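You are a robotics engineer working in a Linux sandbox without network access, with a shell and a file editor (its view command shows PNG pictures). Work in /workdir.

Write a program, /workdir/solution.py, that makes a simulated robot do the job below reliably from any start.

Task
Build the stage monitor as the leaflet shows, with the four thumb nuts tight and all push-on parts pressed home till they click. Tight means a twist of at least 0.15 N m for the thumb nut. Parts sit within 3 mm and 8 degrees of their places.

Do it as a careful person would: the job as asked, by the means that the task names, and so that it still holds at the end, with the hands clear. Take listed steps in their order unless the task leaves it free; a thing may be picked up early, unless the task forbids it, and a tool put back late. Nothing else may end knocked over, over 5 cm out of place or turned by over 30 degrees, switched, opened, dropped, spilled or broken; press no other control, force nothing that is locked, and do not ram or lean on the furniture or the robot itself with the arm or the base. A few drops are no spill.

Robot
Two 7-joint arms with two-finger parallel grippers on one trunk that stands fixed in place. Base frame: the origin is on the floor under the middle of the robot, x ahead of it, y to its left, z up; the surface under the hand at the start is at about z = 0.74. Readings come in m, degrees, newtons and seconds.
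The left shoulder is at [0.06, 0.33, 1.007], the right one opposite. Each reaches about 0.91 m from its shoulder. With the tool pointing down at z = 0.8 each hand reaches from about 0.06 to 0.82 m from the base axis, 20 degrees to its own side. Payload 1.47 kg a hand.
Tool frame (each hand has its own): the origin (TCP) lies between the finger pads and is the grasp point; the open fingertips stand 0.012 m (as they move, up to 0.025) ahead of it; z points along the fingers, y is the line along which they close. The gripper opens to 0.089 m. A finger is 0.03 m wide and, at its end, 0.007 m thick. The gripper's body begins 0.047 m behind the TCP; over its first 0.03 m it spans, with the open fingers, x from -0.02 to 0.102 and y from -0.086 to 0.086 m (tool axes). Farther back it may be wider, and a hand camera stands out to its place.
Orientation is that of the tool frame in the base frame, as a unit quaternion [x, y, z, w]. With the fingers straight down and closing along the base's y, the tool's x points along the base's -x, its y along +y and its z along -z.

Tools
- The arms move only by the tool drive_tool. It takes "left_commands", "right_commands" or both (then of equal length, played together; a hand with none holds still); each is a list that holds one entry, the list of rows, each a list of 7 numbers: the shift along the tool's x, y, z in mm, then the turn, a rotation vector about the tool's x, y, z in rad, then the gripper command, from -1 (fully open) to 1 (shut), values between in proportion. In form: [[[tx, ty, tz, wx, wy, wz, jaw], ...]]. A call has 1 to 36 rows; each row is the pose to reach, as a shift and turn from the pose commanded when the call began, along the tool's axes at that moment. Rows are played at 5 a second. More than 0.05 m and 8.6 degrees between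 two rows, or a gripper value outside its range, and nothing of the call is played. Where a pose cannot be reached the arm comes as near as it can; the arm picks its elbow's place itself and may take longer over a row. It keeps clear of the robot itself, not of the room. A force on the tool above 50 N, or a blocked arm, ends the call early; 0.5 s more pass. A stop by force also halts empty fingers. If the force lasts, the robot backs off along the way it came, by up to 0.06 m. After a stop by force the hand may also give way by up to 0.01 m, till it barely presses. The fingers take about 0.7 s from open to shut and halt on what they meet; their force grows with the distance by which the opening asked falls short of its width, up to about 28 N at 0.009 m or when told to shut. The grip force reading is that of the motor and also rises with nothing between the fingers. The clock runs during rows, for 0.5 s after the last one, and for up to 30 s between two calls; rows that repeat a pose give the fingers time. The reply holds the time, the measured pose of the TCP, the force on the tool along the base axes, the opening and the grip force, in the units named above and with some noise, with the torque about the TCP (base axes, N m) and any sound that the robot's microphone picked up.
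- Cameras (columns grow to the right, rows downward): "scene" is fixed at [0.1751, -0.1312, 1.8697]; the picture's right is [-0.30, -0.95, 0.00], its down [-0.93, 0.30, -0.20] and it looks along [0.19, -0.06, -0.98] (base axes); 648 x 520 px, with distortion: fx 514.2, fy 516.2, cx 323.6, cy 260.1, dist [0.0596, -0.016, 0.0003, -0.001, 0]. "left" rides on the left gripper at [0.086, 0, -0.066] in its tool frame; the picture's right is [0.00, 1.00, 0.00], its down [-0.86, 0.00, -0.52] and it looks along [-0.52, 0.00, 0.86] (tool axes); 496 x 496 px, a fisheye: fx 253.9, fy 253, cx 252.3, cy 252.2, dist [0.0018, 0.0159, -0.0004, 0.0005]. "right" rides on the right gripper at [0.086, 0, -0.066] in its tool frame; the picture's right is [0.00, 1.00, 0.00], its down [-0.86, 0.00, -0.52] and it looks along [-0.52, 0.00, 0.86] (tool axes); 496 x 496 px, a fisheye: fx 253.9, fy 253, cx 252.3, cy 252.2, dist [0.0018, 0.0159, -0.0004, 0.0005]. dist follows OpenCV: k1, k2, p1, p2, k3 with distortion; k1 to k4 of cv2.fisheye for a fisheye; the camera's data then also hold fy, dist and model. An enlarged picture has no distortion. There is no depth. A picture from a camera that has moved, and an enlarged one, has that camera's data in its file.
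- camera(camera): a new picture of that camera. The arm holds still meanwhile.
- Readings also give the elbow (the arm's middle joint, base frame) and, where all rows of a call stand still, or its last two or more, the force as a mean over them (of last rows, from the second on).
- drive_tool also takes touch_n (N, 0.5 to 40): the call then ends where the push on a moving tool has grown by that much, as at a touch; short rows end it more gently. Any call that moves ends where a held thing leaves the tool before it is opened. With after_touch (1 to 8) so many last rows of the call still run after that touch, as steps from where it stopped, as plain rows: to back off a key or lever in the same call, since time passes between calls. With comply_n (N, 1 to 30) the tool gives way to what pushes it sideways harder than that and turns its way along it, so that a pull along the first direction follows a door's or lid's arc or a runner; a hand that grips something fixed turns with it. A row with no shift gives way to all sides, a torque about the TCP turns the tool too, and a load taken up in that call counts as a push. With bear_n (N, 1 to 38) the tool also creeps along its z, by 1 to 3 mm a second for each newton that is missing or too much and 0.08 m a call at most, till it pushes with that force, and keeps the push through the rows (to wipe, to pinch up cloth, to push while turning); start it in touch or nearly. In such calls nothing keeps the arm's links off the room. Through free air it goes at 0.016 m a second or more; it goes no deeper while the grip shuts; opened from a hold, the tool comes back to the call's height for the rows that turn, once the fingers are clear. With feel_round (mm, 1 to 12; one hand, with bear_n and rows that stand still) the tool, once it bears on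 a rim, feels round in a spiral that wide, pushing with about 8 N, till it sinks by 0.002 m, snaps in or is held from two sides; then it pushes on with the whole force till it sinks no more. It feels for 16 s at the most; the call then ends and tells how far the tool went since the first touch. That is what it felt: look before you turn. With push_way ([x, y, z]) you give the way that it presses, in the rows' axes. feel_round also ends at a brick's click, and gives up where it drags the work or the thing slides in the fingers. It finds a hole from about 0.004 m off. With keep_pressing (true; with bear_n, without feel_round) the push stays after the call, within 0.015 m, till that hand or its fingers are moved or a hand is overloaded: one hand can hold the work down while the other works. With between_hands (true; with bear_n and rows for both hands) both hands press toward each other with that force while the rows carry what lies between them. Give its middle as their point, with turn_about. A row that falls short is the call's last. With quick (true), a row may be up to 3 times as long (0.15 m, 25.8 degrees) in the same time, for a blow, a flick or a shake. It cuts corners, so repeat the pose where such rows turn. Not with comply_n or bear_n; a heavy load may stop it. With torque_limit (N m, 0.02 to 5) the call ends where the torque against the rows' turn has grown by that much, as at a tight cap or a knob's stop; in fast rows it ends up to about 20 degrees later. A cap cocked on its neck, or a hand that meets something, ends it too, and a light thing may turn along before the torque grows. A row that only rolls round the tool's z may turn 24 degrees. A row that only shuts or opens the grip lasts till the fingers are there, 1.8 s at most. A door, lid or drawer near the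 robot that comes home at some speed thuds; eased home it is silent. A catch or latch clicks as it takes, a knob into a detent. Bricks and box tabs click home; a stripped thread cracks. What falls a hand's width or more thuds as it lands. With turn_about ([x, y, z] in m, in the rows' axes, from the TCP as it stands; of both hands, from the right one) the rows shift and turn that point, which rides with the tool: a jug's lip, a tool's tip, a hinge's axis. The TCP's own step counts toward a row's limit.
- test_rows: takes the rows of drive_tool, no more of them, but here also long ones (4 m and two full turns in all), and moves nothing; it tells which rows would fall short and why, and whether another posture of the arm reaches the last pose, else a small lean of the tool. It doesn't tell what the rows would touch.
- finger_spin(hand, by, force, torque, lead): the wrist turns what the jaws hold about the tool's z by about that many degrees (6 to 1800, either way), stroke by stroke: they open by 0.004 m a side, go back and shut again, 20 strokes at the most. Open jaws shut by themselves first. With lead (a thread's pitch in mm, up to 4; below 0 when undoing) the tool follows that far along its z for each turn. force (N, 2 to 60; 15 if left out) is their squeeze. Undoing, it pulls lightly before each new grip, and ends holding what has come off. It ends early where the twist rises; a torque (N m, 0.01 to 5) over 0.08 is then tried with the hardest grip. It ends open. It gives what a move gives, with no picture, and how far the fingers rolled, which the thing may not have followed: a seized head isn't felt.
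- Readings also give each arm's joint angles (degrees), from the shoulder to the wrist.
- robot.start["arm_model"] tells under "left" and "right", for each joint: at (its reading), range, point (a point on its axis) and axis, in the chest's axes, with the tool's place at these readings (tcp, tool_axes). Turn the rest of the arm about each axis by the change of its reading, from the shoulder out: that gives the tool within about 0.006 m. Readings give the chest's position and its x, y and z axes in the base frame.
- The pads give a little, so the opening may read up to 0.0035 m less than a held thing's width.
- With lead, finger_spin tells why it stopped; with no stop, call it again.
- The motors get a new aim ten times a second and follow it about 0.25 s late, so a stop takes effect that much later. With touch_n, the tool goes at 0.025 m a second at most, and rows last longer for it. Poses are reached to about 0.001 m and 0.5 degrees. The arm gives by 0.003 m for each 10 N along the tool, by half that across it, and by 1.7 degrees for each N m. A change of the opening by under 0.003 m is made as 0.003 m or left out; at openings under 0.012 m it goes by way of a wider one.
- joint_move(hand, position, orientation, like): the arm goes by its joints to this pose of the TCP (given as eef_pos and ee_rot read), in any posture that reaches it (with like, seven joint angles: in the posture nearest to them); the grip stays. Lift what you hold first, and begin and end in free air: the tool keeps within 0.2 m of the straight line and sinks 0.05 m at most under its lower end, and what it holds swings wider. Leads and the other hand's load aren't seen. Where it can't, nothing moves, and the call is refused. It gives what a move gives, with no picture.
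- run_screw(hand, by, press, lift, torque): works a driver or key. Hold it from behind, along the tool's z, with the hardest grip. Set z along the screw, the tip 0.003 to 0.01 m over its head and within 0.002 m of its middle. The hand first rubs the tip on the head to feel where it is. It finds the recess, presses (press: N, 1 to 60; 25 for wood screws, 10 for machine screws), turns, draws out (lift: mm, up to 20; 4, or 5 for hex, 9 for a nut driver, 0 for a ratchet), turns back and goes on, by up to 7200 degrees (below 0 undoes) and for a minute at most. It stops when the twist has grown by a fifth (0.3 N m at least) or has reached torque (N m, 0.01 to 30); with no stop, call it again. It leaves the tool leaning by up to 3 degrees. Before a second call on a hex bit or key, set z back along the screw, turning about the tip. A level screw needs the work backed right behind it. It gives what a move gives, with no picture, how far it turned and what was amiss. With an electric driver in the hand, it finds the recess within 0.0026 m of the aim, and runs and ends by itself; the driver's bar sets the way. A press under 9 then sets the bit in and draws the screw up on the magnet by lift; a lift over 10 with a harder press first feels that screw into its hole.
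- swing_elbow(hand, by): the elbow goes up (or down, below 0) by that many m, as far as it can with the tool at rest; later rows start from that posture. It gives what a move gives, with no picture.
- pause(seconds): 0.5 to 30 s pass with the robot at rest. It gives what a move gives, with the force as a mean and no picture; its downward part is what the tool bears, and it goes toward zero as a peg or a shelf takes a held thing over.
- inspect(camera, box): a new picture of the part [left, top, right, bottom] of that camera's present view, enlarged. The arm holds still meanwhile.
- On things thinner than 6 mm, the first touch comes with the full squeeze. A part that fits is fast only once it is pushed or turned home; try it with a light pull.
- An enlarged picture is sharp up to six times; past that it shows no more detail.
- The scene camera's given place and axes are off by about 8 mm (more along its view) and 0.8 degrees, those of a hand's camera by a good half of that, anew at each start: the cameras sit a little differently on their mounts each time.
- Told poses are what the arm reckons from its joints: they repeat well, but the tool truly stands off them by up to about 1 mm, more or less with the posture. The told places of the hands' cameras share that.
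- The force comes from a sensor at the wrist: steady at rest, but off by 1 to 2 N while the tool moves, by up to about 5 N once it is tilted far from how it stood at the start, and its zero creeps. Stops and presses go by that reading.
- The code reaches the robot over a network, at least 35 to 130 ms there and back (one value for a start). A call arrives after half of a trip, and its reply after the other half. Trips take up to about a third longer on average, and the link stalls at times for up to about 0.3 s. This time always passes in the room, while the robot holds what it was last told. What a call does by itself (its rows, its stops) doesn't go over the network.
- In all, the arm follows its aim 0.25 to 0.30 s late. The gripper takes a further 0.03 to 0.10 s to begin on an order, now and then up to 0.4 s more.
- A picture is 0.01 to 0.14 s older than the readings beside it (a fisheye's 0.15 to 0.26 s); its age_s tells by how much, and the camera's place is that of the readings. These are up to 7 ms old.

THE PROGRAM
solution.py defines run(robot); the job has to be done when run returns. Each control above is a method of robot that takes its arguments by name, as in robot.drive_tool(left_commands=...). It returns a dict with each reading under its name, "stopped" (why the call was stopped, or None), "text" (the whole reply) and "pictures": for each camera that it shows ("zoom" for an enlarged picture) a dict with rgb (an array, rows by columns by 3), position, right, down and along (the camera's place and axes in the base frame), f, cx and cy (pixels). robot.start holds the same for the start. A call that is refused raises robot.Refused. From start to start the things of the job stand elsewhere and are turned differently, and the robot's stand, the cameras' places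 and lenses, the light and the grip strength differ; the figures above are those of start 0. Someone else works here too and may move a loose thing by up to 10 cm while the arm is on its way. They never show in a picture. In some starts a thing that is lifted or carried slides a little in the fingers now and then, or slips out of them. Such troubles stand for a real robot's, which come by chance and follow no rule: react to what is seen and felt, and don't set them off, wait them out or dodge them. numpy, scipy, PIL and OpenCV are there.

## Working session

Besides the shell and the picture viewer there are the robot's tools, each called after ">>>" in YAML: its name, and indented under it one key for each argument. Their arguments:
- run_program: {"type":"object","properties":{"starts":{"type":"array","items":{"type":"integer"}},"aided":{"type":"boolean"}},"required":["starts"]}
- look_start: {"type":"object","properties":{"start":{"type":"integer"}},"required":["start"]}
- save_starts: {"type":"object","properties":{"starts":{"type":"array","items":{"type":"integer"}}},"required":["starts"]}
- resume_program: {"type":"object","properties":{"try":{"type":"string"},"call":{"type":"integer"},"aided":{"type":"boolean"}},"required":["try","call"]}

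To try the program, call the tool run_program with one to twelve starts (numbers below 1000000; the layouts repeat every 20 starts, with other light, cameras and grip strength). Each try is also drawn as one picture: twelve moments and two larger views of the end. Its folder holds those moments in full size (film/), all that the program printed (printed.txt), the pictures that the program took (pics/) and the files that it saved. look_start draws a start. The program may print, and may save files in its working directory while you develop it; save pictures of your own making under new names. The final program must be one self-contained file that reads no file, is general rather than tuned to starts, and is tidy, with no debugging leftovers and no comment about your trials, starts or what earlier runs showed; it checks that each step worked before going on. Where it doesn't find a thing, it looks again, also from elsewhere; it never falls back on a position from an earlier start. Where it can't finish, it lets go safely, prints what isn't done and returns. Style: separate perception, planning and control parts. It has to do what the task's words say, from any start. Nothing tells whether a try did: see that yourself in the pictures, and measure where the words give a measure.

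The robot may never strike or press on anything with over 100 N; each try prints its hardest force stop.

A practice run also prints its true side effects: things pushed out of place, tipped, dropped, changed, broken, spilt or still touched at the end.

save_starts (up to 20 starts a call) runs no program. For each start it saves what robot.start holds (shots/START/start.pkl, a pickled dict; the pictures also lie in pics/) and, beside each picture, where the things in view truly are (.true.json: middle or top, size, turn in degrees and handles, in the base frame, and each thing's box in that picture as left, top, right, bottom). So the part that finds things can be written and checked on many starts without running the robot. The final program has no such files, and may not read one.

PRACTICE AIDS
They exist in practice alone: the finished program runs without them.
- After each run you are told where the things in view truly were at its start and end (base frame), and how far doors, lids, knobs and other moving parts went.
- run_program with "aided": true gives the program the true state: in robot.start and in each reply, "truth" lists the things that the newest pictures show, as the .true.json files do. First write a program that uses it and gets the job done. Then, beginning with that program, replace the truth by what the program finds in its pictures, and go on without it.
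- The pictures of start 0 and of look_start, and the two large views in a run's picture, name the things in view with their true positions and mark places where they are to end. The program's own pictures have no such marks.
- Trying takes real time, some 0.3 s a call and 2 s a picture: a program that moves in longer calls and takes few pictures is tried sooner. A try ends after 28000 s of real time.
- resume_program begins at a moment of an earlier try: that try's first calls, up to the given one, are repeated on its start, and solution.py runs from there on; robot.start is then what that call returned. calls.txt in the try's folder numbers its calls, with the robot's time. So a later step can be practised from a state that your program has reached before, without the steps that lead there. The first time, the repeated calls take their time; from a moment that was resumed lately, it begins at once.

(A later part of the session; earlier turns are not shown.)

>>> run_program:
  starts: [96,97,99,100,101,102,103,104,105,106,107,108]
  aided: true

```text
start 96: the program ran to its end; ended at 298 s after 221 calls; force stops 0; side effects: none; picture: runs/021_start96/film.png
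truly, at the start (base frame, m): woofer gasket middle [0.349, 0.151, 0.755], turned -90.0 degrees; yellow-cone woofer middle [0.499, 0.182, 0.782], turned 171.0 degrees; dome tweeter middle [0.537, -0.445, 0.763], turned -90.0 degrees; port tube middle [0.537, -0.525, 0.774], turned -90.0 degrees; port tube middle [0.549, -0.605, 0.764], turned 11.0 degrees; thumb nut middle [0.431, -0.655, 0.746], turned -58.0 degrees; thumb nut middle [0.39, -0.539, 0.751], turned -33.0 degrees; thumb nut middle [0.349, -0.545, 0.751], turned -109.0 degrees; thumb nut middle [0.38, -0.598, 0.751], turned -90.0 degrees; tweeter horn middle [0.455, -0.445, 0.757], turned -90.0 degrees; guard bar middle [0.47, 0.053, 0.771], turned -90.0 degrees; guard bar middle [0.47, 0.011, 0.771], turned -90.0 degrees; rubber bumper middle [0.344, -0.47, 0.753], turned -97.0 degrees; rubber bumper middle [0.318, -0.427, 0.753], turned -5.0 degrees; rubber bumper middle [0.307, -0.555, 0.753], turned 153.0 degrees; rubber bumper middle [0.31, -0.598, 0.753], turned -90.0 degrees
truly, at the end (base frame, m): woofer gasket middle [0.441, -0.143, 0.842], turned -180.0 degrees; yellow-cone woofer middle [0.458, -0.012, 0.813], turned -171.0 degrees; dome tweeter middle [0.537, -0.445, 0.763], turned -90.0 degrees; port tube middle [0.537, -0.525, 0.774], turned -90.0 degrees; port tube middle [0.549, -0.605, 0.764], turned 11.0 degrees; thumb nut middle [0.431, -0.655, 0.746], turned -58.0 degrees; thumb nut middle [0.39, -0.539, 0.751], turned -33.0 degrees; thumb nut middle [0.349, -0.545, 0.751], turned -109.0 degrees; thumb nut middle [0.38, -0.598, 0.751], turned -90.0 degrees; tweeter horn middle [0.455, -0.445, 0.757], turned -90.0 degrees; guard bar middle [0.47, 0.053, 0.771], turned -90.0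 degrees; guard bar middle [0.47, 0.017, 0.773], turned -90.0 degrees; rubber bumper middle [0.344, -0.47, 0.753], turned -97.0 degrees; rubber bumper middle [0.318, -0.427, 0.753], turned -5.0 degrees; rubber bumper middle [0.307, -0.555, 0.753], turned 153.0 degrees; rubber bumper middle [0.31, -0.598, 0.753], turned -90.0 degrees
Traceback (most recent call last):
  File "solution.py", line 2417, in run
    try: _inner(robot)
         ~~~~~~^^^^^^^
  File "solution.py", line 2217, in run
    builder.build()
    ~~~~~~~~~~~~~^^
  File "solution.py", line 2325, in _build
    if s.persist(step[0].name,s.fit,*step): s.to_do.remove(step);say('STEP OK',step[0].name,'%.0f'%(Logged.me.t-t))
       ~~~~~~~~~^^^^^^^^^^^^^^^^^^^^^^^^^^
  File "solution.py", line 2129, in persist
    task(*step)
    ~~~~^^^^^^^
  File "solution.py", line 2369, in _fit1
    r=_fit0(s,kind,place)
  File "solution.py", line 2232, in g
    t=_tm.process_time();r=f(*a,**k);_wrap.dt=_tm.process_time()-t
                           ~^^^^^^^^
  File "solution.py", line 2146, in fit
    self.carrier.fetch(kind, place)
    ~~~~~~~~~~~~~~~~~~^^^^^^^^^^^^^
  File "solution.py", line 1915, in fetch
    self.scout.find([kind], self.last_seen)
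    ~~~~~~~~~~~~~~~^^^^^^^^^^^^^^^^^^^^^^^^
  File "solution.py", line 2335, in _find2
    return _find(s,*a)
  File "solution.py", line 1806, in find
    self.survey_tray(kinds, side, view)
    ~~~~~~~~~~~~~~~~^^^^^^^^^^^^^^^^^^^
  File "solution.py", line 1827, in survey_tray
    self.search(kinds, camera, target, thorough)
    ~~~~~~~~~~~^^^^^^^^^^^^^^^^^^^^^^^^^^^^^^^^^
  File "solution.py", line 2232, in g
    t=_tm.process_time();r=f(*a,**k);_wrap.dt=_tm.process_time()-t
                           ~^^^^^^^^
  File "solution.py", line 1854, in search
    self.study(doubt, wide)
    ~~~~~~~~~~^^^^^^^^^^^^^
  File "solution.py", line 1859, in study
    thing = triangulate(doubt, views, self.bench.level(doubt.middle)) if views else doubt
            ~~~~~~~~~~~^^^^^^^^^^^^^^^^^^^^^^^^^^^^^^^^^^^^^^^^^^^^^^
  File "solution.py", line 2232, in g
    t=_tm.process_time();r=f(*a,**k);_wrap.dt=_tm.process_time()-t
                           ~^^^^^^^^
  File "solution.py", line 799, in triangulate
    rests = [(tilt, 0) for tilt in range(0, 181, 20) if tilt < max(*kind.rests, *kind.tumbles)[0] + 20]
                                                               ~~~~~~~~~~~~~~~~~~~~~~~~~~~~~~~^^^
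TypeError: 'int' object is not subscriptable

start 97: the program ran to its end; ended at 2617 s after 1371 calls; force stops 0; side effects: none; picture: runs/021_start97/film.png
truly, at the start (base frame, m): woofer gasket middle [0.449, 0.101, 0.755], turned -90.0 degrees; yellow-cone woofer middle [0.603, 0.133, 0.782], turned -106.0 degrees; dome tweeter middle [0.637, -0.495, 0.763], turned -90.0 degrees; port tube middle [0.637, -0.575, 0.774], turned -90.0 degrees; port tube middle [0.652, -0.646, 0.764], turned 103.0 degrees; thumb nut middle [0.438, -0.493, 0.751], turned -41.0 degrees; thumb nut middle [0.515, -0.574, 0.751], turned 13.0 degrees; thumb nut middle [0.483, -0.656, 0.751], turned -88.0 degrees; thumb nut middle [0.6, -0.644, 0.751], turned -69.0 degrees; tweeter horn middle [0.555, -0.495, 0.757], turned -90.0 degrees; guard bar middle [0.57, 0.003, 0.771], turned -90.0 degrees; guard bar middle [0.57, -0.039, 0.771], turned -90.0 degrees; rubber bumper middle [0.466, -0.712, 0.748], turned 66.0 degrees; rubber bumper middle [0.387, -0.495, 0.753], turned -30.0 degrees; rubber bumper middle [0.393, -0.565, 0.753], turned -135.0 degrees; rubber bumper middle [0.41, -0.648, 0.753], turned -90.0 degrees
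truly, at the end (base frame, m): woofer gasket middle [0.537, -0.194, 0.842], turned -89.0 degrees; yellow-cone woofer middle [0.537, -0.194, 0.836], turned -90.0 degrees; dome tweeter middle [0.637, -0.495, 0.763], turned -90.0 degrees; port tube middle [0.637, -0.575, 0.774], turned -90.0 degrees; port tube middle [0.628, -0.649, 0.764], turned -178.0 degrees; thumb nut middle [0.491, -0.24, 0.854], turned -107.0 degrees; thumb nut middle [0.581, -0.148, 0.854], turned 96.0 degrees; thumb nut middle [0.491, -0.149, 0.854], turned -76.0 degrees; thumb nut middle [0.582, -0.239, 0.854], turned -6.0 degrees; tweeter horn middle [0.555, -0.495, 0.757], turned -90.0 degrees; guard bar middle [0.57, 0.003, 0.771], turned -90.0 degrees; guard bar middle [0.57, -0.039, 0.771], turned -90.0 degrees; rubber bumper middle [0.617, -0.389, 0.848], turned 66.0 degrees; rubber bumper middle [0.457, -0.123, 0.848], turned 90.0 degrees; rubber bumper middle [0.615, -0.121, 0.848], turned -135.0 degrees; rubber bumper middle [0.459, -0.391, 0.848], turned 1.0 degrees

start 99: the program ran to its end; ended at 241 s after 180 calls; force stops 0; side effects: none; picture: runs/021_start99/film.png
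truly, at the start (base frame, m): woofer gasket middle [0.399, 0.146, 0.755], turned -88.0 degrees; yellow-cone woofer middle [0.551, 0.151, 0.782], turned -88.0 degrees; dome tweeter middle [0.587, -0.445, 0.763], turned -90.0 degrees; port tube middle [0.581, -0.505, 0.764], turned 166.0 degrees; port tube middle [0.587, -0.6, 0.774], turned -90.0 degrees; thumb nut middle [0.359, -0.474, 0.751], turned 154.0 degrees; thumb nut middle [0.43, -0.486, 0.751], turned -90.0 degrees; thumb nut middle [0.468, -0.503, 0.751], turned -123.0 degrees; thumb nut middle [0.541, -0.534, 0.751], turned -103.0 degrees; tweeter horn middle [0.505, -0.445, 0.757], turned -90.0 degrees; guard bar middle [0.522, 0.052, 0.771], turned -88.0 degrees; guard bar middle [0.523, 0.01, 0.771], turned -88.0 degrees; rubber bumper middle [0.34, -0.658, 0.748], turned -130.0 degrees; rubber bumper middle [0.515, -0.667, 0.748], turned -8.0 degrees; rubber bumper middle [0.36, -0.542, 0.753], turned -90.0 degrees; rubber bumper middle [0.36, -0.598, 0.753], turned -90.0 degrees
truly, at the end (base frame, m): woofer gasket middle [0.491, -0.142, 0.842], turned -90.0 degrees; yellow-cone woofer middle [0.519, -0.003, 0.831], turned -88.0 degrees; dome tweeter middle [0.587, -0.445, 0.763], turned -90.0 degrees; port tube middle [0.581, -0.505, 0.764], turned 166.0 degrees; port tube middle [0.587, -0.6, 0.774], turned -90.0 degrees; thumb nut middle [0.359, -0.474, 0.751], turned 154.0 degrees; thumb nut middle [0.43, -0.486, 0.751], turned -90.0 degrees; thumb nut middle [0.468, -0.503, 0.751], turned -123.0 degrees; thumb nut middle [0.541, -0.534, 0.751], turned -103.0 degrees; tweeter horn middle [0.505, -0.445, 0.757], turned -90.0 degrees; guard bar middle [0.522, 0.052, 0.771], turned -88.0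 degrees; guard bar middle [0.523, 0.01, 0.771], turned -88.0 degrees; rubber bumper middle [0.34, -0.658, 0.748], turned -130.0 degrees; rubber bumper middle [0.515, -0.667, 0.748], turned -8.0 degrees; rubber bumper middle [0.36, -0.542, 0.753], turned -90.0 degrees; rubber bumper middle [0.36, -0.598, 0.753], turned -90.0 degrees
Traceback (most recent call last):
  File "solution.py", line 2417, in run
    try: _inner(robot)
         ~~~~~~^^^^^^^
  File "solution.py", line 2217, in run
    builder.build()
    ~~~~~~~~~~~~~^^
  File "solution.py", line 2325, in _build
    if s.persist(step[0].name,s.fit,*step): s.to_do.remove(step);say('STEP OK',step[0].name,'%.0f'%(Logged.me.t-t))
       ~~~~~~~~~^^^^^^^^^^^^^^^^^^^^^^^^^^
  File "solution.py", line 2129, in persist
    task(*step)
    ~~~~^^^^^^^
  File "solution.py", line 2369, in _fit1
    r=_fit0(s,kind,place)
  File "solution.py", line 2232, in g
    t=_tm.process_time();r=f(*a,**k);_wrap.dt=_tm.process_time()-t
                           ~^^^^^^^^
  File "solution.py", line 2146, in fit
    self.carrier.fetch(kind, place)
    ~~~~~~~~~~~~~~~~~~^^^^^^^^^^^^^
  File "solution.py", line 1915, in fetch
    self.scout.find([kind], self.last_seen)
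    ~~~~~~~~~~~~~~~^^^^^^^^^^^^^^^^^^^^^^^^
  File "solution.py", line 2335, in _find2
    return _find(s,*a)
  File "solution.py", line 1801, in find
    self.survey(kinds, np.r_[near[:2], level], heading, level + 0.25)
    ~~~~~~~~~~~^^^^^^^^^^^^^^^^^^^^^^^^^^^^^^^^^^^^^^^^^^^^^^^^^^^^^^
  File "solution.py", line 1831, in survey
    self.search(kinds, camera, target, thorough=True)
    ~~~~~~~~~~~^^^^^^^^^^^^^^^^^^^^^^^^^^^^^^^^^^^^^^
  File "solution.py", line 2232, in g
    t=_tm.process_time();r=f(*a,**k);_wrap.dt=_tm.process_time()-t
                           ~^^^^^^^^
  File "solution.py", line 1854, in search
    self.study(doubt, wide)
    ~~~~~~~~~~^^^^^^^^^^^^^
  File "solution.py", line 1859, in study
    thing = triangulate(doubt, views, self.bench.level(doubt.middle)) if views else doubt
            ~~~~~~~~~~~^^^^^^^^^^^^^^^^^^^^^^^^^^^^^^^^^^^^^^^^^^^^^^
  File "solution.py", line 2232, in g
    t=_tm.process_time();r=f(*a,**k);_wrap.dt=_tm.process_time()-t
                           ~^^^^^^^^
  File "solution.py", line 799, in triangulate
    rests = [(tilt, 0) for tilt in range(0, 181, 20) if tilt < max(*kind.rests, *kind.tumbles)[0] + 20]
                                                               ~~~~~~~~~~~~~~~~~~~~~~~~~~~~~~~^^^
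TypeError: 'int' object is not subscriptable

start 100: the program ran to its end; ended at 303 s after 222 calls; force stops 0; side effects: none; picture: runs/021_start100/film.png
truly, at the start (base frame, m): woofer gasket middle [0.36, 0.139, 0.755], turned -88.0 degrees; yellow-cone woofer middle [0.542, 0.184, 0.782], turned 74.0 degrees; dome tweeter middle [0.537, -0.445, 0.763], turned -90.0 degrees; port tube middle [0.561, -0.535, 0.764], turned -94.0 degrees; port tube middle [0.546, -0.609, 0.764], turned 167.0 degrees; thumb nut middle [0.416, -0.473, 0.751], turned -49.0 degrees; thumb nut middle [0.297, -0.553, 0.751], turned -41.0 degrees; thumb nut middle [0.372, -0.562, 0.751], turned 29.0 degrees; thumb nut middle [0.495, -0.547, 0.751], turned -12.0 degrees; tweeter horn middle [0.39, -0.67, 0.752], turned -9.0 degrees; guard bar middle [0.435, 0.063, 0.751], turned 113.0 degrees; guard bar middle [0.485, 0.002, 0.771], turned -88.0 degrees; rubber bumper middle [0.31, -0.43, 0.753], turned -90.0 degrees; rubber bumper middle [0.31, -0.486, 0.753], turned -90.0 degrees; rubber bumper middle [0.425, -0.563, 0.753], turned 146.0 degrees; rubber bumper middle [0.28, -0.621, 0.753], turned -123.0 degrees
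truly, at the end (base frame, m): woofer gasket middle [0.44, -0.143, 0.842], turned -90.0 degrees; yellow-cone woofer middle [0.5, 0.037, 0.784], turned 47.0 degrees; dome tweeter middle [0.537, -0.445, 0.763], turned -90.0 degrees; port tube middle [0.561, -0.535, 0.764], turned -94.0 degrees; port tube middle [0.546, -0.609, 0.764], turned 167.0 degrees; thumb nut middle [0.416, -0.473, 0.751], turned -49.0 degrees; thumb nut middle [0.297, -0.553, 0.751], turned -41.0 degrees; thumb nut middle [0.372, -0.562, 0.751], turned 29.0 degrees; thumb nut middle [0.495, -0.547, 0.751], turned -12.0 degrees; tweeter horn middle [0.39, -0.67, 0.752], turned -9.0 degrees; guard bar middle [0.436, 0.064, 0.751], turned 115.0 degrees; guard bar middle [0.485, -0.004, 0.773], turned -88.0 degrees; rubber bumper middle [0.31, -0.43, 0.753], turned -90.0 degrees; rubber bumper middle [0.31, -0.486, 0.753], turned -90.0 degrees; rubber bumper middle [0.425, -0.563, 0.753], turned 146.0 degrees; rubber bumper middle [0.28, -0.621, 0.753], turned -123.0 degrees
Traceback (most recent call last):
  File "solution.py", line 2417, in run
    try: _inner(robot)
         ~~~~~~^^^^^^^
  File "solution.py", line 2217, in run
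    builder.build()
    ~~~~~~~~~~~~~^^
  File "solution.py", line 2325, in _build
    if s.persist(step[0].name,s.fit,*step): s.to_do.remove(step);say('STEP OK',step[0].name,'%.0f'%(Logged.me.t-t))
       ~~~~~~~~~^^^^^^^^^^^^^^^^^^^^^^^^^^
  File "solution.py", line 2129, in persist
    task(*step)
    ~~~~^^^^^^^
  File "solution.py", line 2369, in _fit1
    r=_fit0(s,kind,place)
  File "solution.py", line 2232, in g
    t=_tm.process_time();r=f(*a,**k);_wrap.dt=_tm.process_time()-t
                           ~^^^^^^^^
  File "solution.py", line 2146, in fit
    self.carrier.fetch(kind, place)
    ~~~~~~~~~~~~~~~~~~^^^^^^^^^^^^^
  File "solution.py", line 1915, in fetch
    self.scout.find([kind], self.last_seen)
    ~~~~~~~~~~~~~~~^^^^^^^^^^^^^^^^^^^^^^^^
  File "solution.py", line 2335, in _find2
    return _find(s,*a)
  File "solution.py", line 1801, in find
    self.survey(kinds, np.r_[near[:2], level], heading, level + 0.25)
    ~~~~~~~~~~~^^^^^^^^^^^^^^^^^^^^^^^^^^^^^^^^^^^^^^^^^^^^^^^^^^^^^^
  File "solution.py", line 1831, in survey
    self.search(kinds, camera, target, thorough=True)
    ~~~~~~~~~~~^^^^^^^^^^^^^^^^^^^^^^^^^^^^^^^^^^^^^^
  File "solution.py", line 2232, in g
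    t=_tm.process_time();r=f(*a,**k);_wrap.dt=_tm.process_time()-t
                           ~^^^^^^^^
  File "solution.py", line 1854, in search
    self.study(doubt, wide)
    ~~~~~~~~~~^^^^^^^^^^^^^
  File "solution.py", line 1859, in study
    thing = triangulate(doubt, views, self.bench.level(doubt.middle)) if views else doubt
            ~~~~~~~~~~~^^^^^^^^^^^^^^^^^^^^^^^^^^^^^^^^^^^^^^^^^^^^^^
  File "solution.py", line 2232, in g
    t=_tm.process_time();r=f(*a,**k);_wrap.dt=_tm.process_time()-t
                           ~^^^^^^^^
  File "solution.py", line 799, in triangulate
    rests = [(tilt, 0) for tilt in range(0, 181, 20) if tilt < max(*kind.rests, *kind.tumbles)[0] + 20]
                                                               ~~~~~~~~~~~~~~~~~~~~~~~~~~~~~~~^^^
TypeError: 'int' object is not subscriptable

start 101: the program ran to its end; ended at 336 s after 276 calls; force stops 0; side effects: none; picture: runs/021_start101/film.png
truly, at the start (base frame, m): woofer gasket middle [0.472, 0.137, 0.755], turned -90.0 degrees; yellow-cone woofer middle [0.643, 0.121, 0.782], turned 86.0 degrees; dome tweeter middle [0.637, -0.445, 0.763], turned -90.0 degrees; port tube middle [0.644, -0.55, 0.764], turned -155.0 degrees; port tube middle [0.637, -0.6, 0.774], turned -90.0 degrees; thumb nut middle [0.48, -0.43, 0.751], turned -90.0 degrees; thumb nut middle [0.421, -0.532, 0.751], turned -10.0 degrees; thumb nut middle [0.471, -0.587, 0.751], turned -19.0 degrees; thumb nut middle [0.586, -0.618, 0.751], turned 67.0 degrees; tweeter horn middle [0.56, -0.457, 0.757], turned 31.0 degrees; guard bar middle [0.593, 0.039, 0.771], turned -90.0 degrees; guard bar middle [0.593, -0.003, 0.771], turned -90.0 degrees; rubber bumper middle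 [0.383, -0.444, 0.753], turned -2.0 degrees; rubber bumper middle [0.438, -0.463, 0.753], turned -178.0 degrees; rubber bumper middle [0.382, -0.554, 0.753], turned -39.0 degrees; rubber bumper middle [0.457, -0.529, 0.753], turned 1.0 degrees
truly, at the end (base frame, m): woofer gasket middle [0.541, -0.142, 0.842], turned -90.0 degrees; yellow-cone woofer middle [0.568, -0.008, 0.828], turned 107.0 degrees; dome tweeter middle [0.637, -0.445, 0.763], turned -90.0 degrees; port tube middle [0.644, -0.55, 0.764], turned -155.0 degrees; thumb nut middle [0.48, -0.43, 0.751], turned -90.0 degrees; thumb nut middle [0.421, -0.532, 0.751], turned -10.0 degrees; thumb nut middle [0.471, -0.587, 0.751], turned -19.0 degrees; tweeter horn middle [0.56, -0.457, 0.757], turned 31.0 degrees; guard bar middle [0.593, 0.039, 0.771], turned -90.0 degrees; guard bar middle [0.593, -0.003, 0.771], turned -90.0 degrees; rubber bumper middle [0.383, -0.444, 0.753], turned -2.0 degrees; rubber bumper middle [0.438, -0.463, 0.753], turned -178.0 degrees; rubber bumper middle [0.382, -0.554, 0.753], turned -39.0 degrees; rubber bumper middle [0.457, -0.529, 0.753], turned 1.0 degrees; level knob middle [0.524, -0.531, 0.753], turned 50.0 degrees; red fuse middle [0.521, -0.598, 0.754], turned -88.0 degrees
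Traceback (most recent call last):
  File "solution.py", line 2417, in run
    try: _inner(robot)
         ~~~~~~^^^^^^^
  File "solution.py", line 2217, in run
    builder.build()
    ~~~~~~~~~~~~~^^
  File "solution.py", line 2325, in _build
    if s.persist(step[0].name,s.fit,*step): s.to_do.remove(step);say('STEP OK',step[0].name,'%.0f'%(Logged.me.t-t))
       ~~~~~~~~~^^^^^^^^^^^^^^^^^^^^^^^^^^
  File "solution.py", line 2129, in persist
    task(*step)
    ~~~~^^^^^^^
  File "solution.py", line 2369, in _fit1
    r=_fit0(s,kind,place)
  File "solution.py", line 2232, in g
    t=_tm.process_time();r=f(*a,**k);_wrap.dt=_tm.process_time()-t
                           ~^^^^^^^^
  File "solution.py", line 2146, in fit
    self.carrier.fetch(kind, place)
    ~~~~~~~~~~~~~~~~~~^^^^^^^^^^^^^
  File "solution.py", line 1915, in fetch
    self.scout.find([kind], self.last_seen)
    ~~~~~~~~~~~~~~~^^^^^^^^^^^^^^^^^^^^^^^^
  File "solution.py", line 2335, in _find2
    return _find(s,*a)
  File "solution.py", line 1806, in find
    self.survey_tray(kinds, side, view)
    ~~~~~~~~~~~~~~~~^^^^^^^^^^^^^^^^^^^
  File "solution.py", line 1827, in survey_tray
    self.search(kinds, camera, target, thorough)
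    ~~~~~~~~~~~^^^^^^^^^^^^^^^^^^^^^^^^^^^^^^^^^
  File "solution.py", line 2232, in g
    t=_tm.process_time();r=f(*a,**k);_wrap.dt=_tm.process_time()-t
                           ~^^^^^^^^
  File "solution.py", line 1854, in search
    self.study(doubt, wide)
    ~~~~~~~~~~^^^^^^^^^^^^^
  File "solution.py", line 1859, in study
    thing = triangulate(doubt, views, self.bench.level(doubt.middle)) if views else doubt
            ~~~~~~~~~~~^^^^^^^^^^^^^^^^^^^^^^^^^^^^^^^^^^^^^^^^^^^^^^
  File "solution.py", line 2232, in g
    t=_tm.process_time();r=f(*a,**k);_wrap.dt=_tm.process_time()-t
                           ~^^^^^^^^
  File "solution.py", line 799, in triangulate
    rests = [(tilt, 0) for tilt in range(0, 181, 20) if tilt < max(*kind.rests, *kind.tumbles)[0] + 20]
                                                               ~~~~~~~~~~~~~~~~~~~~~~~~~~~~~~~^^^
TypeError: 'int' object is not subscriptable

start 102: the program ran to its end; ended at 305 s after 230 calls; force stops 0; side effects: none; picture: runs/021_start102/film.png
truly, at the start (base frame, m): woofer gasket middle [0.344, 0.143, 0.755], turned -89.0 degrees; yellow-cone woofer middle [0.496, 0.145, 0.782], turned -89.0 degrees; dome tweeter middle [0.537, -0.445, 0.763], turned -90.0 degrees; port tube middle [0.482, -0.487, 0.763], turned -33.0 degrees; port tube middle [0.537, -0.6, 0.774], turned -90.0 degrees; thumb nut middle [0.38, -0.43, 0.751], turned -90.0 degrees; thumb nut middle [0.312, -0.532, 0.751], turned 14.0 degrees; thumb nut middle [0.416, -0.625, 0.751], turned 155.0 degrees; thumb nut middle [0.44, -0.519, 0.751], turned -137.0 degrees; tweeter horn middle [0.455, -0.445, 0.757], turned -90.0 degrees; guard bar middle [0.507, 0.237, 0.752], turned 91.0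 degrees; guard bar middle [0.466, 0.004, 0.771], turned -89.0 degrees; rubber bumper middle [0.322, -0.443, 0.753], turned -134.0 degrees; rubber bumper middle [0.31, -0.486, 0.753], turned -90.0 degrees; rubber bumper middle [0.449, -0.566, 0.753], turned 157.0 degrees; rubber bumper middle [0.487, -0.612, 0.753], turned -119.0 degrees
truly, at the end (base frame, m): woofer gasket middle [0.439, -0.143, 0.842], turned 180.0 degrees; yellow-cone woofer middle [0.454, -0.006, 0.792], turned -108.0 degrees; dome tweeter middle [0.537, -0.445, 0.763], turned -90.0 degrees; port tube middle [0.482, -0.487, 0.763], turned -33.0 degrees; port tube middle [0.537, -0.6, 0.774], turned -90.0 degrees; thumb nut middle [0.38, -0.43, 0.751], turned -90.0 degrees; thumb nut middle [0.312, -0.532, 0.751], turned 14.0 degrees; thumb nut middle [0.416, -0.625, 0.751], turned 155.0 degrees; thumb nut middle [0.44, -0.519, 0.751], turned -137.0 degrees; tweeter horn middle [0.455, -0.445, 0.757], turned -90.0 degrees; guard bar middle [0.507, 0.239, 0.752], turned 91.0 degrees; guard bar middle [0.467, 0.024, 0.765], turned 90.0 degrees; rubber bumper middle [0.322, -0.443, 0.753], turned -134.0 degrees; rubber bumper middle [0.31, -0.486, 0.753], turned -90.0 degrees; rubber bumper middle [0.449, -0.566, 0.753], turned 157.0 degrees; rubber bumper middle [0.487, -0.612, 0.753], turned -119.0 degrees
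Traceback (most recent call last):
  File "solution.py", line 2417, in run
    try: _inner(robot)
         ~~~~~~^^^^^^^
  File "solution.py", line 2217, in run
    builder.build()
    ~~~~~~~~~~~~~^^
  File "solution.py", line 2325, in _build
    if s.persist(step[0].name,s.fit,*step): s.to_do.remove(step);say('STEP OK',step[0].name,'%.0f'%(Logged.me.t-t))
       ~~~~~~~~~^^^^^^^^^^^^^^^^^^^^^^^^^^
  File "solution.py", line 2129, in persist
    task(*step)
    ~~~~^^^^^^^
  File "solution.py", line 2369, in _fit1
    r=_fit0(s,kind,place)
  File "solution.py", line 2232, in g
    t=_tm.process_time();r=f(*a,**k);_wrap.dt=_tm.process_time()-t
                           ~^^^^^^^^
  File "solution.py", line 2146, in fit
    self.carrier.fetch(kind, place)
    ~~~~~~~~~~~~~~~~~~^^^^^^^^^^^^^
  File "solution.py", line 1915, in fetch
    self.scout.find([kind], self.last_seen)
    ~~~~~~~~~~~~~~~^^^^^^^^^^^^^^^^^^^^^^^^
  File "solution.py", line 2335, in _find2
    return _find(s,*a)
  File "solution.py", line 1801, in find
    self.survey(kinds, np.r_[near[:2], level], heading, level + 0.25)
    ~~~~~~~~~~~^^^^^^^^^^^^^^^^^^^^^^^^^^^^^^^^^^^^^^^^^^^^^^^^^^^^^^
  File "solution.py", line 1831, in survey
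    self.search(kinds, camera, target, thorough=True)
    ~~~~~~~~~~~^^^^^^^^^^^^^^^^^^^^^^^^^^^^^^^^^^^^^^
  File "solution.py", line 2232, in g
    t=_tm.process_time();r=f(*a,**k);_wrap.dt=_tm.process_time()-t
                           ~^^^^^^^^
  File "solution.py", line 1854, in search
    self.study(doubt, wide)
    ~~~~~~~~~~^^^^^^^^^^^^^
  File "solution.py", line 1859, in study
    thing = triangulate(doubt, views, self.bench.level(doubt.middle)) if views else doubt
            ~~~~~~~~~~~^^^^^^^^^^^^^^^^^^^^^^^^^^^^^^^^^^^^^^^^^^^^^^
  File "solution.py", line 2232, in g
    t=_tm.process_time();r=f(*a,**k);_wrap.dt=_tm.process_time()-t
                           ~^^^^^^^^
  File "solution.py", line 799, in triangulate
    rests = [(tilt, 0) for tilt in range(0, 181, 20) if tilt < max(*kind.rests, *kind.tumbles)[0] + 20]
                                                               ~~~~~~~~~~~~~~~~~~~~~~~~~~~~~~~^^^
TypeError: 'int' object is not subscriptable

start 103: the program ran to its end; ended at 250 s after 189 calls; force stops 0; side effects: none; picture: runs/021_start103/film.png
truly, at the start (base frame, m): woofer gasket middle [0.41, 0.152, 0.755], turned -94.0 degrees; yellow-cone woofer middle [0.561, 0.142, 0.782], turned -94.0 degrees; dome tweeter middle [0.587, -0.445, 0.763], turned -90.0 degrees; port tube middle [0.603, -0.529, 0.764], turned 153.0 degrees; port tube middle [0.587, -0.6, 0.774], turned -90.0 degrees; thumb nut middle [0.43, -0.43, 0.751], turned -90.0 degrees; thumb nut middle [0.43, -0.486, 0.751], turned -90.0 degrees; thumb nut middle [0.457, -0.551, 0.751], turned 100.0 degrees; thumb nut middle [0.43, -0.598, 0.751], turned -90.0 degrees; tweeter horn middle [0.482, -0.456, 0.757], turned -91.0 degrees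; guard bar middle [0.524, 0.046, 0.771], turned -94.0 degrees; guard bar middle [0.522, 0.004, 0.771], turned -94.0 degrees; rubber bumper middle [0.456, -0.667, 0.748], turned -13.0 degrees; rubber bumper middle [0.375, -0.472, 0.753], turned -40.0 degrees; rubber bumper middle [0.402, -0.547, 0.753], turned 4.0 degrees; rubber bumper middle [0.357, -0.566, 0.753], turned 10.0 degrees
truly, at the end (base frame, m): woofer gasket middle [0.49, -0.144, 0.842], turned -90.0 degrees; yellow-cone woofer middle [0.523, -0.007, 0.832], turned -91.0 degrees; dome tweeter middle [0.587, -0.445, 0.763], turned -90.0 degrees; port tube middle [0.603, -0.529, 0.764], turned 153.0 degrees; port tube middle [0.587, -0.6, 0.774], turned -90.0 degrees; thumb nut middle [0.43, -0.43, 0.751], turned -90.0 degrees; thumb nut middle [0.43, -0.486, 0.751], turned -90.0 degrees; thumb nut middle [0.457, -0.551, 0.751], turned 100.0 degrees; thumb nut middle [0.43, -0.598, 0.751], turned -90.0 degrees; tweeter horn middle [0.482, -0.456, 0.757], turned -91.0 degrees; guard bar middle [0.524, 0.046, 0.771], turned -94.0 degrees; guard bar middle [0.522, 0.009, 0.772], turned -94.0 degrees; rubber bumper middle [0.456, -0.667, 0.748], turned -13.0 degrees; rubber bumper middle [0.375, -0.472, 0.753], turned -40.0 degrees; rubber bumper middle [0.402, -0.547, 0.753], turned 4.0 degrees; rubber bumper middle [0.357, -0.566, 0.753], turned 10.0 degrees
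Traceback (most recent call last):
  File "solution.py", line 2417, in run
    try: _inner(robot)
         ~~~~~~^^^^^^^
  File "solution.py", line 2217, in run
    builder.build()
    ~~~~~~~~~~~~~^^
  File "solution.py", line 2325, in _build
    if s.persist(step[0].name,s.fit,*step): s.to_do.remove(step);say('STEP OK',step[0].name,'%.0f'%(Logged.me.t-t))
       ~~~~~~~~~^^^^^^^^^^^^^^^^^^^^^^^^^^
  File "solution.py", line 2129, in persist
    task(*step)
    ~~~~^^^^^^^
  File "solution.py", line 2369, in _fit1
    r=_fit0(s,kind,place)
  File "solution.py", line 2232, in g
    t=_tm.process_time();r=f(*a,**k);_wrap.dt=_tm.process_time()-t
                           ~^^^^^^^^
  File "solution.py", line 2146, in fit
    self.carrier.fetch(kind, place)
    ~~~~~~~~~~~~~~~~~~^^^^^^^^^^^^^
  File "solution.py", line 1915, in fetch
    self.scout.find([kind], self.last_seen)
    ~~~~~~~~~~~~~~~^^^^^^^^^^^^^^^^^^^^^^^^
  File "solution.py", line 2335, in _find2
    return _find(s,*a)
  File "solution.py", line 1801, in find
    self.survey(kinds, np.r_[near[:2], level], heading, level + 0.25)
    ~~~~~~~~~~~^^^^^^^^^^^^^^^^^^^^^^^^^^^^^^^^^^^^^^^^^^^^^^^^^^^^^^
  File "solution.py", line 1831, in survey
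    self.search(kinds, camera, target, thorough=True)
    ~~~~~~~~~~~^^^^^^^^^^^^^^^^^^^^^^^^^^^^^^^^^^^^^^
  File "solution.py", line 2232, in g
    t=_tm.process_time();r=f(*a,**k);_wrap.dt=_tm.process_time()-t
                           ~^^^^^^^^
  File "solution.py", line 1854, in search
    self.study(doubt, wide)
    ~~~~~~~~~~^^^^^^^^^^^^^
  File "solution.py", line 1859, in study
    thing = triangulate(doubt, views, self.bench.level(doubt.middle)) if views else doubt
            ~~~~~~~~~~~^^^^^^^^^^^^^^^^^^^^^^^^^^^^^^^^^^^^^^^^^^^^^^
  File "solution.py", line 2232, in g
    t=_tm.process_time();r=f(*a,**k);_wrap.dt=_tm.process_time()-t
                           ~^^^^^^^^
  File "solution.py", line 799, in triangulate
    rests = [(tilt, 0) for tilt in range(0, 181, 20) if tilt < max(*kind.rests, *kind.tumbles)[0] + 20]
                                                               ~~~~~~~~~~~~~~~~~~~~~~~~~~~~~~~^^^
TypeError: 'int' object is not subscriptable

start 104: the program ran to its end; ended at 4347 s after 3013 calls; force stops 0; side effects: none; picture: runs/021_start104/film.png
truly, at the start (base frame, m): woofer gasket middle [0.357, 0.09, 0.755], turned -90.0 degrees; yellow-cone woofer middle [0.525, 0.106, 0.782], turned 92.0 degrees; dome tweeter middle [0.537, -0.495, 0.763], turned -90.0 degrees; port tube middle [0.562, -0.565, 0.764], turned -81.0 degrees; port tube middle [0.537, -0.65, 0.774], turned -90.0 degrees; thumb nut middle [0.38, -0.48, 0.751], turned -90.0 degrees; thumb nut middle [0.596, -0.644, 0.746], turned 164.0 degrees; thumb nut middle [0.426, -0.557, 0.751], turned 90.0 degrees; thumb nut middle [0.393, -0.675, 0.751], turned -121.0 degrees; tweeter horn middle [0.455, -0.495, 0.757], turned -90.0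 degrees; guard bar middle [0.478, -0.008, 0.771], turned -90.0 degrees; guard bar middle [0.478, -0.05, 0.771], turned -90.0 degrees; rubber bumper middle [0.341, -0.488, 0.753], turned 50.0 degrees; rubber bumper middle [0.31, -0.536, 0.753], turned -90.0 degrees; rubber bumper middle [0.28, -0.58, 0.753], turned 106.0 degrees; rubber bumper middle [0.328, -0.668, 0.753], turned -77.0 degrees
truly, at the end (base frame, m): woofer gasket middle [0.436, -0.194, 0.842], turned -90.0 degrees; yellow-cone woofer middle [0.437, -0.193, 0.836], turned 90.0 degrees; dome tweeter middle [0.537, -0.495, 0.763], turned -90.0 degrees; port tube middle [0.565, -0.564, 0.764], turned -17.0 degrees; port tube middle [0.537, -0.65, 0.774], turned -90.0 degrees; thumb nut middle [0.392, -0.149, 0.854], turned -43.0 degrees; thumb nut middle [0.598, -0.606, 0.75], turned -56.0 degrees; thumb nut middle [0.482, -0.149, 0.854], turned -169.0 degrees; thumb nut middle [0.392, -0.24, 0.854], turned -104.0 degrees; tweeter horn middle [0.455, -0.495, 0.757], turned -90.0 degrees; guard bar middle [0.478, -0.008, 0.771], turned -90.0 degrees; guard bar middle [0.478, -0.05, 0.771], turned -90.0 degrees; rubber bumper middle [0.389, -0.418, 0.751], turned -43.0 degrees; rubber bumper middle [0.359, -0.39, 0.848], turned -42.0 degrees; rubber bumper middle [0.516, -0.122, 0.848], turned 152.0 degrees; rubber bumper middle [0.517, -0.39, 0.848], turned -93.0 degrees

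start 105: the program ran to its end; ended at 233 s after 179 calls; force stops 0; side effects: none; picture: runs/021_start105/film.png
truly, at the start (base frame, m): woofer gasket middle [0.419, 0.087, 0.755], turned -91.0 degrees; yellow-cone woofer middle [0.571, 0.083, 0.782], turned -91.0 degrees; dome tweeter middle [0.587, -0.495, 0.763], turned -90.0 degrees; port tube middle [0.582, -0.557, 0.764], turned 30.0 degrees; port tube middle [0.554, -0.659, 0.764], turned 84.0 degrees; thumb nut middle [0.43, -0.48, 0.751], turned -90.0 degrees; thumb nut middle [0.468, -0.616, 0.751], turned -163.0 degrees; thumb nut middle [0.6, -0.621, 0.751], turned -20.0 degrees; thumb nut middle [0.514, -0.615, 0.751], turned -85.0 degrees; tweeter horn middle [0.505, -0.495, 0.757], turned -90.0 degrees; guard bar middle [0.538, -0.014, 0.771], turned -91.0 degrees; guard bar middle [0.537, -0.056, 0.771], turned -91.0 degrees; rubber bumper middle [0.36, -0.48, 0.753], turned -90.0 degrees; rubber bumper middle [0.37, -0.721, 0.748], turned -48.0 degrees; rubber bumper middle [0.349, -0.597, 0.753], turned -25.0 degrees; rubber bumper middle [0.36, -0.648, 0.753], turned -90.0 degrees
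truly, at the end (base frame, m): woofer gasket middle [0.491, -0.193, 0.842], turned 0.0 degrees; yellow-cone woofer middle [0.568, 0.065, 0.782], turned -91.0 degrees; dome tweeter middle [0.587, -0.495, 0.763], turned -90.0 degrees; port tube middle [0.582, -0.557, 0.764], turned 30.0 degrees; port tube middle [0.554, -0.659, 0.764], turned 84.0 degrees; thumb nut middle [0.43, -0.48, 0.751], turned -90.0 degrees; thumb nut middle [0.468, -0.616, 0.751], turned -163.0 degrees; thumb nut middle [0.6, -0.621, 0.751], turned -20.0 degrees; thumb nut middle [0.514, -0.615, 0.751], turned -85.0 degrees; tweeter horn middle [0.505, -0.495, 0.757], turned -90.0 degrees; guard bar middle [0.538, -0.014, 0.771], turned -91.0 degrees; guard bar middle [0.536, -0.056, 0.771], turned -92.0 degrees; rubber bumper middle [0.36, -0.48, 0.753], turned -90.0 degrees; rubber bumper middle [0.37, -0.721, 0.748], turned -48.0 degrees; rubber bumper middle [0.349, -0.597, 0.753], turned -25.0 degrees; rubber bumper middle [0.36, -0.648, 0.753], turned -90.0 degrees
Traceback (most recent call last):
  File "solution.py", line 2417, in run
    try: _inner(robot)
         ~~~~~~^^^^^^^
  File "solution.py", line 2217, in run
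    builder.build()
    ~~~~~~~~~~~~~^^
  File "solution.py", line 2325, in _build
    if s.persist(step[0].name,s.fit,*step): s.to_do.remove(step);say('STEP OK',step[0].name,'%.0f'%(Logged.me.t-t))
       ~~~~~~~~~^^^^^^^^^^^^^^^^^^^^^^^^^^
  File "solution.py", line 2129, in persist
    task(*step)
    ~~~~^^^^^^^
  File "solution.py", line 2369, in _fit1
    r=_fit0(s,kind,place)
  File "solution.py", line 2232, in g
    t=_tm.process_time();r=f(*a,**k);_wrap.dt=_tm.process_time()-t
                           ~^^^^^^^^
  File "solution.py", line 2146, in fit
    self.carrier.fetch(kind, place)
    ~~~~~~~~~~~~~~~~~~^^^^^^^^^^^^^
  File "solution.py", line 1915, in fetch
    self.scout.find([kind], self.last_seen)
    ~~~~~~~~~~~~~~~^^^^^^^^^^^^^^^^^^^^^^^^
  File "solution.py", line 2335, in _find2
    return _find(s,*a)
  File "solution.py", line 1801, in find
    self.survey(kinds, np.r_[near[:2], level], heading, level + 0.25)
    ~~~~~~~~~~~^^^^^^^^^^^^^^^^^^^^^^^^^^^^^^^^^^^^^^^^^^^^^^^^^^^^^^
  File "solution.py", line 1831, in survey
    self.search(kinds, camera, target, thorough=True)
    ~~~~~~~~~~~^^^^^^^^^^^^^^^^^^^^^^^^^^^^^^^^^^^^^^
  File "solution.py", line 2232, in g
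    t=_tm.process_time();r=f(*a,**k);_wrap.dt=_tm.process_time()-t
                           ~^^^^^^^^
  File "solution.py", line 1854, in search
    self.study(doubt, wide)
    ~~~~~~~~~~^^^^^^^^^^^^^
  File "solution.py", line 1859, in study
    thing = triangulate(doubt, views, self.bench.level(doubt.middle)) if views else doubt
            ~~~~~~~~~~~^^^^^^^^^^^^^^^^^^^^^^^^^^^^^^^^^^^^^^^^^^^^^^
  File "solution.py", line 2232, in g
    t=_tm.process_time();r=f(*a,**k);_wrap.dt=_tm.process_time()-t
                           ~^^^^^^^^
  File "solution.py", line 799, in triangulate
    rests = [(tilt, 0) for tilt in range(0, 181, 20) if tilt < max(*kind.rests, *kind.tumbles)[0] + 20]
                                                               ~~~~~~~~~~~~~~~~~~~~~~~~~~~~~~~^^^
TypeError: 'int' object is not subscriptable

start 106: the program ran to its end; ended at 297 s after 211 calls; force stops 0; side effects: none; picture: runs/021_start106/film.png
truly, at the start (base frame, m): woofer gasket middle [0.446, 0.098, 0.755], turned -92.0 degrees; yellow-cone woofer middle [0.598, 0.093, 0.782], turned -92.0 degrees; dome tweeter middle [0.637, -0.495, 0.763], turned -90.0 degrees; port tube middle [0.637, -0.575, 0.774], turned -90.0 degrees; port tube middle [0.622, -0.633, 0.764], turned -179.0 degrees; thumb nut middle [0.47, -0.486, 0.751], turned -162.0 degrees; thumb nut middle [0.45, -0.547, 0.751], turned -31.0 degrees; thumb nut middle [0.511, -0.621, 0.751], turned 154.0 degrees; thumb nut middle [0.49, -0.676, 0.751], turned -72.0 degrees; tweeter horn middle [0.538, -0.518, 0.757], turned 157.0 degrees; guard bar middle [0.528, 0.008, 0.751], turned 0.0 degrees; guard bar middle [0.563, -0.046, 0.771], turned -92.0 degrees; rubber bumper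 middle [0.41, -0.48, 0.753], turned -90.0 degrees; rubber bumper middle [0.491, -0.721, 0.748], turned 32.0 degrees; rubber bumper middle [0.426, -0.637, 0.753], turned -145.0 degrees; rubber bumper middle [0.38, -0.666, 0.753], turned 140.0 degrees
truly, at the end (base frame, m): woofer gasket middle [0.539, -0.194, 0.842], turned -180.0 degrees; yellow-cone woofer middle [0.562, -0.063, 0.816], turned -78.0 degrees; dome tweeter middle [0.637, -0.495, 0.763], turned -90.0 degrees; port tube middle [0.637, -0.575, 0.774], turned -90.0 degrees; port tube middle [0.622, -0.633, 0.764], turned -179.0 degrees; thumb nut middle [0.47, -0.486, 0.751], turned -162.0 degrees; thumb nut middle [0.45, -0.547, 0.751], turned -31.0 degrees; thumb nut middle [0.511, -0.621, 0.751], turned 154.0 degrees; thumb nut middle [0.49, -0.676, 0.751], turned -72.0 degrees; tweeter horn middle [0.538, -0.518, 0.757], turned 157.0 degrees; guard bar middle [0.529, 0.008, 0.751], turned 0.0 degrees; guard bar middle [0.563, -0.04, 0.773], turned -92.0 degrees; rubber bumper middle [0.41, -0.48, 0.753], turned -90.0 degrees; rubber bumper middle [0.491, -0.721, 0.748], turned 32.0 degrees; rubber bumper middle [0.426, -0.637, 0.753], turned -145.0 degrees; rubber bumper middle [0.38, -0.666, 0.753], turned 140.0 degrees
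Traceback (most recent call last):
  File "solution.py", line 2417, in run
    try: _inner(robot)
         ~~~~~~^^^^^^^
  File "solution.py", line 2217, in run
    builder.build()
    ~~~~~~~~~~~~~^^
  File "solution.py", line 2325, in _build
    if s.persist(step[0].name,s.fit,*step): s.to_do.remove(step);say('STEP OK',step[0].name,'%.0f'%(Logged.me.t-t))
       ~~~~~~~~~^^^^^^^^^^^^^^^^^^^^^^^^^^
  File "solution.py", line 2129, in persist
    task(*step)
    ~~~~^^^^^^^
  File "solution.py", line 2369, in _fit1
    r=_fit0(s,kind,place)
  File "solution.py", line 2232, in g
    t=_tm.process_time();r=f(*a,**k);_wrap.dt=_tm.process_time()-t
                           ~^^^^^^^^
  File "solution.py", line 2146, in fit
    self.carrier.fetch(kind, place)
    ~~~~~~~~~~~~~~~~~~^^^^^^^^^^^^^
  File "solution.py", line 1915, in fetch
    self.scout.find([kind], self.last_seen)
    ~~~~~~~~~~~~~~~^^^^^^^^^^^^^^^^^^^^^^^^
  File "solution.py", line 2335, in _find2
    return _find(s,*a)
  File "solution.py", line 1801, in find
    self.survey(kinds, np.r_[near[:2], level], heading, level + 0.25)
    ~~~~~~~~~~~^^^^^^^^^^^^^^^^^^^^^^^^^^^^^^^^^^^^^^^^^^^^^^^^^^^^^^
  File "solution.py", line 1831, in survey
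    self.search(kinds, camera, target, thorough=True)
    ~~~~~~~~~~~^^^^^^^^^^^^^^^^^^^^^^^^^^^^^^^^^^^^^^
  File "solution.py", line 2232, in g
    t=_tm.process_time();r=f(*a,**k);_wrap.dt=_tm.process_time()-t
                           ~^^^^^^^^
  File "solution.py", line 1854, in search
    self.study(doubt, wide)
    ~~~~~~~~~~^^^^^^^^^^^^^
  File "solution.py", line 1859, in study
    thing = triangulate(doubt, views, self.bench.level(doubt.middle)) if views else doubt
            ~~~~~~~~~~~^^^^^^^^^^^^^^^^^^^^^^^^^^^^^^^^^^^^^^^^^^^^^^
  File "solution.py", line 2232, in g
    t=_tm.process_time();r=f(*a,**k);_wrap.dt=_tm.process_time()-t
                           ~^^^^^^^^
  File "solution.py", line 799, in triangulate
    rests = [(tilt, 0) for tilt in range(0, 181, 20) if tilt < max(*kind.rests, *kind.tumbles)[0] + 20]
                                                               ~~~~~~~~~~~~~~~~~~~~~~~~~~~~~~~^^^
TypeError: 'int' object is not subscriptable

start 107: the program ran to its end; ended at 3013 s after 1546 calls; force stops 0; side effects: none; picture: runs/021_start107/film.png
truly, at the start (base frame, m): woofer gasket middle [0.459, 0.063, 0.755], turned -95.0 degrees; yellow-cone woofer middle [0.61, 0.049, 0.782], turned -95.0 degrees; dome tweeter middle [0.637, -0.545, 0.763], turned -90.0 degrees; port tube middle [0.637, -0.625, 0.774], turned -90.0 degrees; port tube middle [0.663, -0.695, 0.764], turned 86.0 degrees; thumb nut middle [0.446, -0.767, 0.746], turned 42.0 degrees; thumb nut middle [0.396, -0.653, 0.751], turned -132.0 degrees; thumb nut middle [0.591, -0.602, 0.751], turned 172.0 degrees; thumb nut middle [0.596, -0.705, 0.751], turned -114.0 degrees; tweeter horn middle [0.555, -0.545, 0.757], turned -90.0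 degrees; guard bar middle [0.57, -0.046, 0.771], turned -95.0 degrees; guard bar middle [0.566, -0.088, 0.771], turned -95.0 degrees; rubber bumper middle [0.41, -0.53, 0.753], turned -90.0 degrees; rubber bumper middle [0.42, -0.582, 0.753], turned -157.0 degrees; rubber bumper middle [0.463, -0.684, 0.753], turned 134.0 degrees; rubber bumper middle [0.519, -0.606, 0.753], turned -171.0 degrees
truly, at the end (base frame, m): woofer gasket middle [0.53, -0.24, 0.842], turned -90.0 degrees; yellow-cone woofer middle [0.531, -0.241, 0.836], turned -90.0 degrees; dome tweeter middle [0.637, -0.545, 0.763], turned -90.0 degrees; port tube middle [0.637, -0.625, 0.774], turned -90.0 degrees; port tube middle [0.666, -0.695, 0.763], turned 25.0 degrees; thumb nut middle [0.576, -0.195, 0.854], turned 58.0 degrees; thumb nut middle [0.485, -0.286, 0.854], turned -137.0 degrees; thumb nut middle [0.485, -0.195, 0.854], turned -139.0 degrees; thumb nut middle [0.576, -0.286, 0.854], turned -45.0 degrees; tweeter horn middle [0.555, -0.545, 0.757], turned -90.0 degrees; guard bar middle [0.57, -0.046, 0.771], turned -95.0 degrees; guard bar middle [0.566, -0.088, 0.771], turned -95.0 degrees; rubber bumper middle [0.428, -0.509, 0.753], turned 89.0 degrees; rubber bumper middle [0.61, -0.168, 0.848], turned -157.0 degrees; rubber bumper middle [0.61, -0.436, 0.848], turned 153.0 degrees; rubber bumper middle [0.452, -0.437, 0.848], turned 175.0 degrees

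start 108: the program ran to its end; ended at 277 s after 233 calls; force stops 0; side effects: none; picture: runs/021_start108/film.png
truly, at the start (base frame, m): woofer gasket middle [0.353, 0.188, 0.755], turned -89.0 degrees; yellow-cone woofer middle [0.518, 0.217, 0.782], turned 101.0 degrees; dome tweeter middle [0.537, -0.395, 0.763], turned -90.0 degrees; port tube middle [0.537, -0.475, 0.774], turned -90.0 degrees; port tube middle [0.537, -0.55, 0.774], turned -90.0 degrees; thumb nut middle [0.462, -0.62, 0.746], turned -89.0 degrees; thumb nut middle [0.598, -0.536, 0.746], turned 53.0 degrees; thumb nut middle [0.312, -0.57, 0.751], turned -172.0 degrees; thumb nut middle [0.41, -0.54, 0.751], turned 129.0 degrees; tweeter horn middle [0.455, -0.395, 0.757], turned -90.0 degrees; guard bar middle [0.477, 0.093, 0.771], turned -89.0 degrees; guard bar middle [0.478, 0.051, 0.771], turned -89.0 degrees; rubber bumper middle [0.34, -0.386, 0.753], turned -148.0 degrees; rubber bumper middle [0.387, -0.4, 0.753], turned 146.0 degrees; rubber bumper middle [0.484, -0.575, 0.753], turned 93.0 degrees; rubber bumper middle [0.486, -0.46, 0.753], turned 48.0 degrees
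truly, at the end (base frame, m): woofer gasket middle [0.439, -0.094, 0.842], turned 180.0 degrees; yellow-cone woofer middle [0.456, 0.036, 0.816], turned 102.0 degrees; dome tweeter middle [0.537, -0.395, 0.763], turned -90.0 degrees; port tube middle [0.537, -0.475, 0.774], turned -90.0 degrees; port tube middle [0.537, -0.55, 0.774], turned -90.0 degrees; thumb nut middle [0.462, -0.62, 0.746], turned -89.0 degrees; thumb nut middle [0.598, -0.536, 0.746], turned 53.0 degrees; thumb nut middle [0.312, -0.57, 0.751], turned -172.0 degrees; thumb nut middle [0.41, -0.54, 0.751], turned 129.0 degrees; tweeter horn middle [0.455, -0.395, 0.757], turned -90.0 degrees; guard bar middle [0.477, 0.094, 0.771], turned -89.0 degrees; guard bar middle [0.477, 0.059, 0.773], turned -89.0 degrees; rubber bumper middle [0.34, -0.386, 0.753], turned -148.0 degrees; rubber bumper middle [0.387, -0.4, 0.753], turned 146.0 degrees; rubber bumper middle [0.484, -0.575, 0.753], turned 93.0 degrees; rubber bumper middle [0.486, -0.46, 0.753], turned 48.0 degrees
Traceback (most recent call last):
  File "solution.py", line 2417, in run
    try: _inner(robot)
         ~~~~~~^^^^^^^
  File "solution.py", line 2217, in run
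    builder.build()
    ~~~~~~~~~~~~~^^
  File "solution.py", line 2325, in _build
    if s.persist(step[0].name,s.fit,*step): s.to_do.remove(step);say('STEP OK',step[0].name,'%.0f'%(Logged.me.t-t))
       ~~~~~~~~~^^^^^^^^^^^^^^^^^^^^^^^^^^
  File "solution.py", line 2129, in persist
    task(*step)
    ~~~~^^^^^^^
  File "solution.py", line 2369, in _fit1
    r=_fit0(s,kind,place)
  File "solution.py", line 2232, in g
    t=_tm.process_time();r=f(*a,**k);_wrap.dt=_tm.process_time()-t
                           ~^^^^^^^^
  File "solution.py", line 2146, in fit
    self.carrier.fetch(kind, place)
    ~~~~~~~~~~~~~~~~~~^^^^^^^^^^^^^
  File "solution.py", line 1915, in fetch
    self.scout.find([kind], self.last_seen)
    ~~~~~~~~~~~~~~~^^^^^^^^^^^^^^^^^^^^^^^^
  File "solution.py", line 2335, in _find2
    return _find(s,*a)
  File "solution.py", line 1801, in find
    self.survey(kinds, np.r_[near[:2], level], heading, level + 0.25)
    ~~~~~~~~~~~^^^^^^^^^^^^^^^^^^^^^^^^^^^^^^^^^^^^^^^^^^^^^^^^^^^^^^
  File "solution.py", line 1831, in survey
    self.search(kinds, camera, target, thorough=True)
    ~~~~~~~~~~~^^^^^^^^^^^^^^^^^^^^^^^^^^^^^^^^^^^^^^
  File "solution.py", line 2232, in g
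    t=_tm.process_time();r=f(*a,**k);_wrap.dt=_tm.process_time()-t
                           ~^^^^^^^^
  File "solution.py", line 1854, in search
    self.study(doubt, wide)
    ~~~~~~~~~~^^^^^^^^^^^^^
  File "solution.py", line 1859, in study
    thing = triangulate(doubt, views, self.bench.level(doubt.middle)) if views else doubt
            ~~~~~~~~~~~^^^^^^^^^^^^^^^^^^^^^^^^^^^^^^^^^^^^^^^^^^^^^^
  File "solution.py", line 2232, in g
    t=_tm.process_time();r=f(*a,**k);_wrap.dt=_tm.process_time()-t
                           ~^^^^^^^^
  File "solution.py", line 799, in triangulate
    rests = [(tilt, 0) for tilt in range(0, 181, 20) if tilt < max(*kind.rests, *kind.tumbles)[0] + 20]
                                                               ~~~~~~~~~~~~~~~~~~~~~~~~~~~~~~~^^^
TypeError: 'int' object is not subscriptable
```

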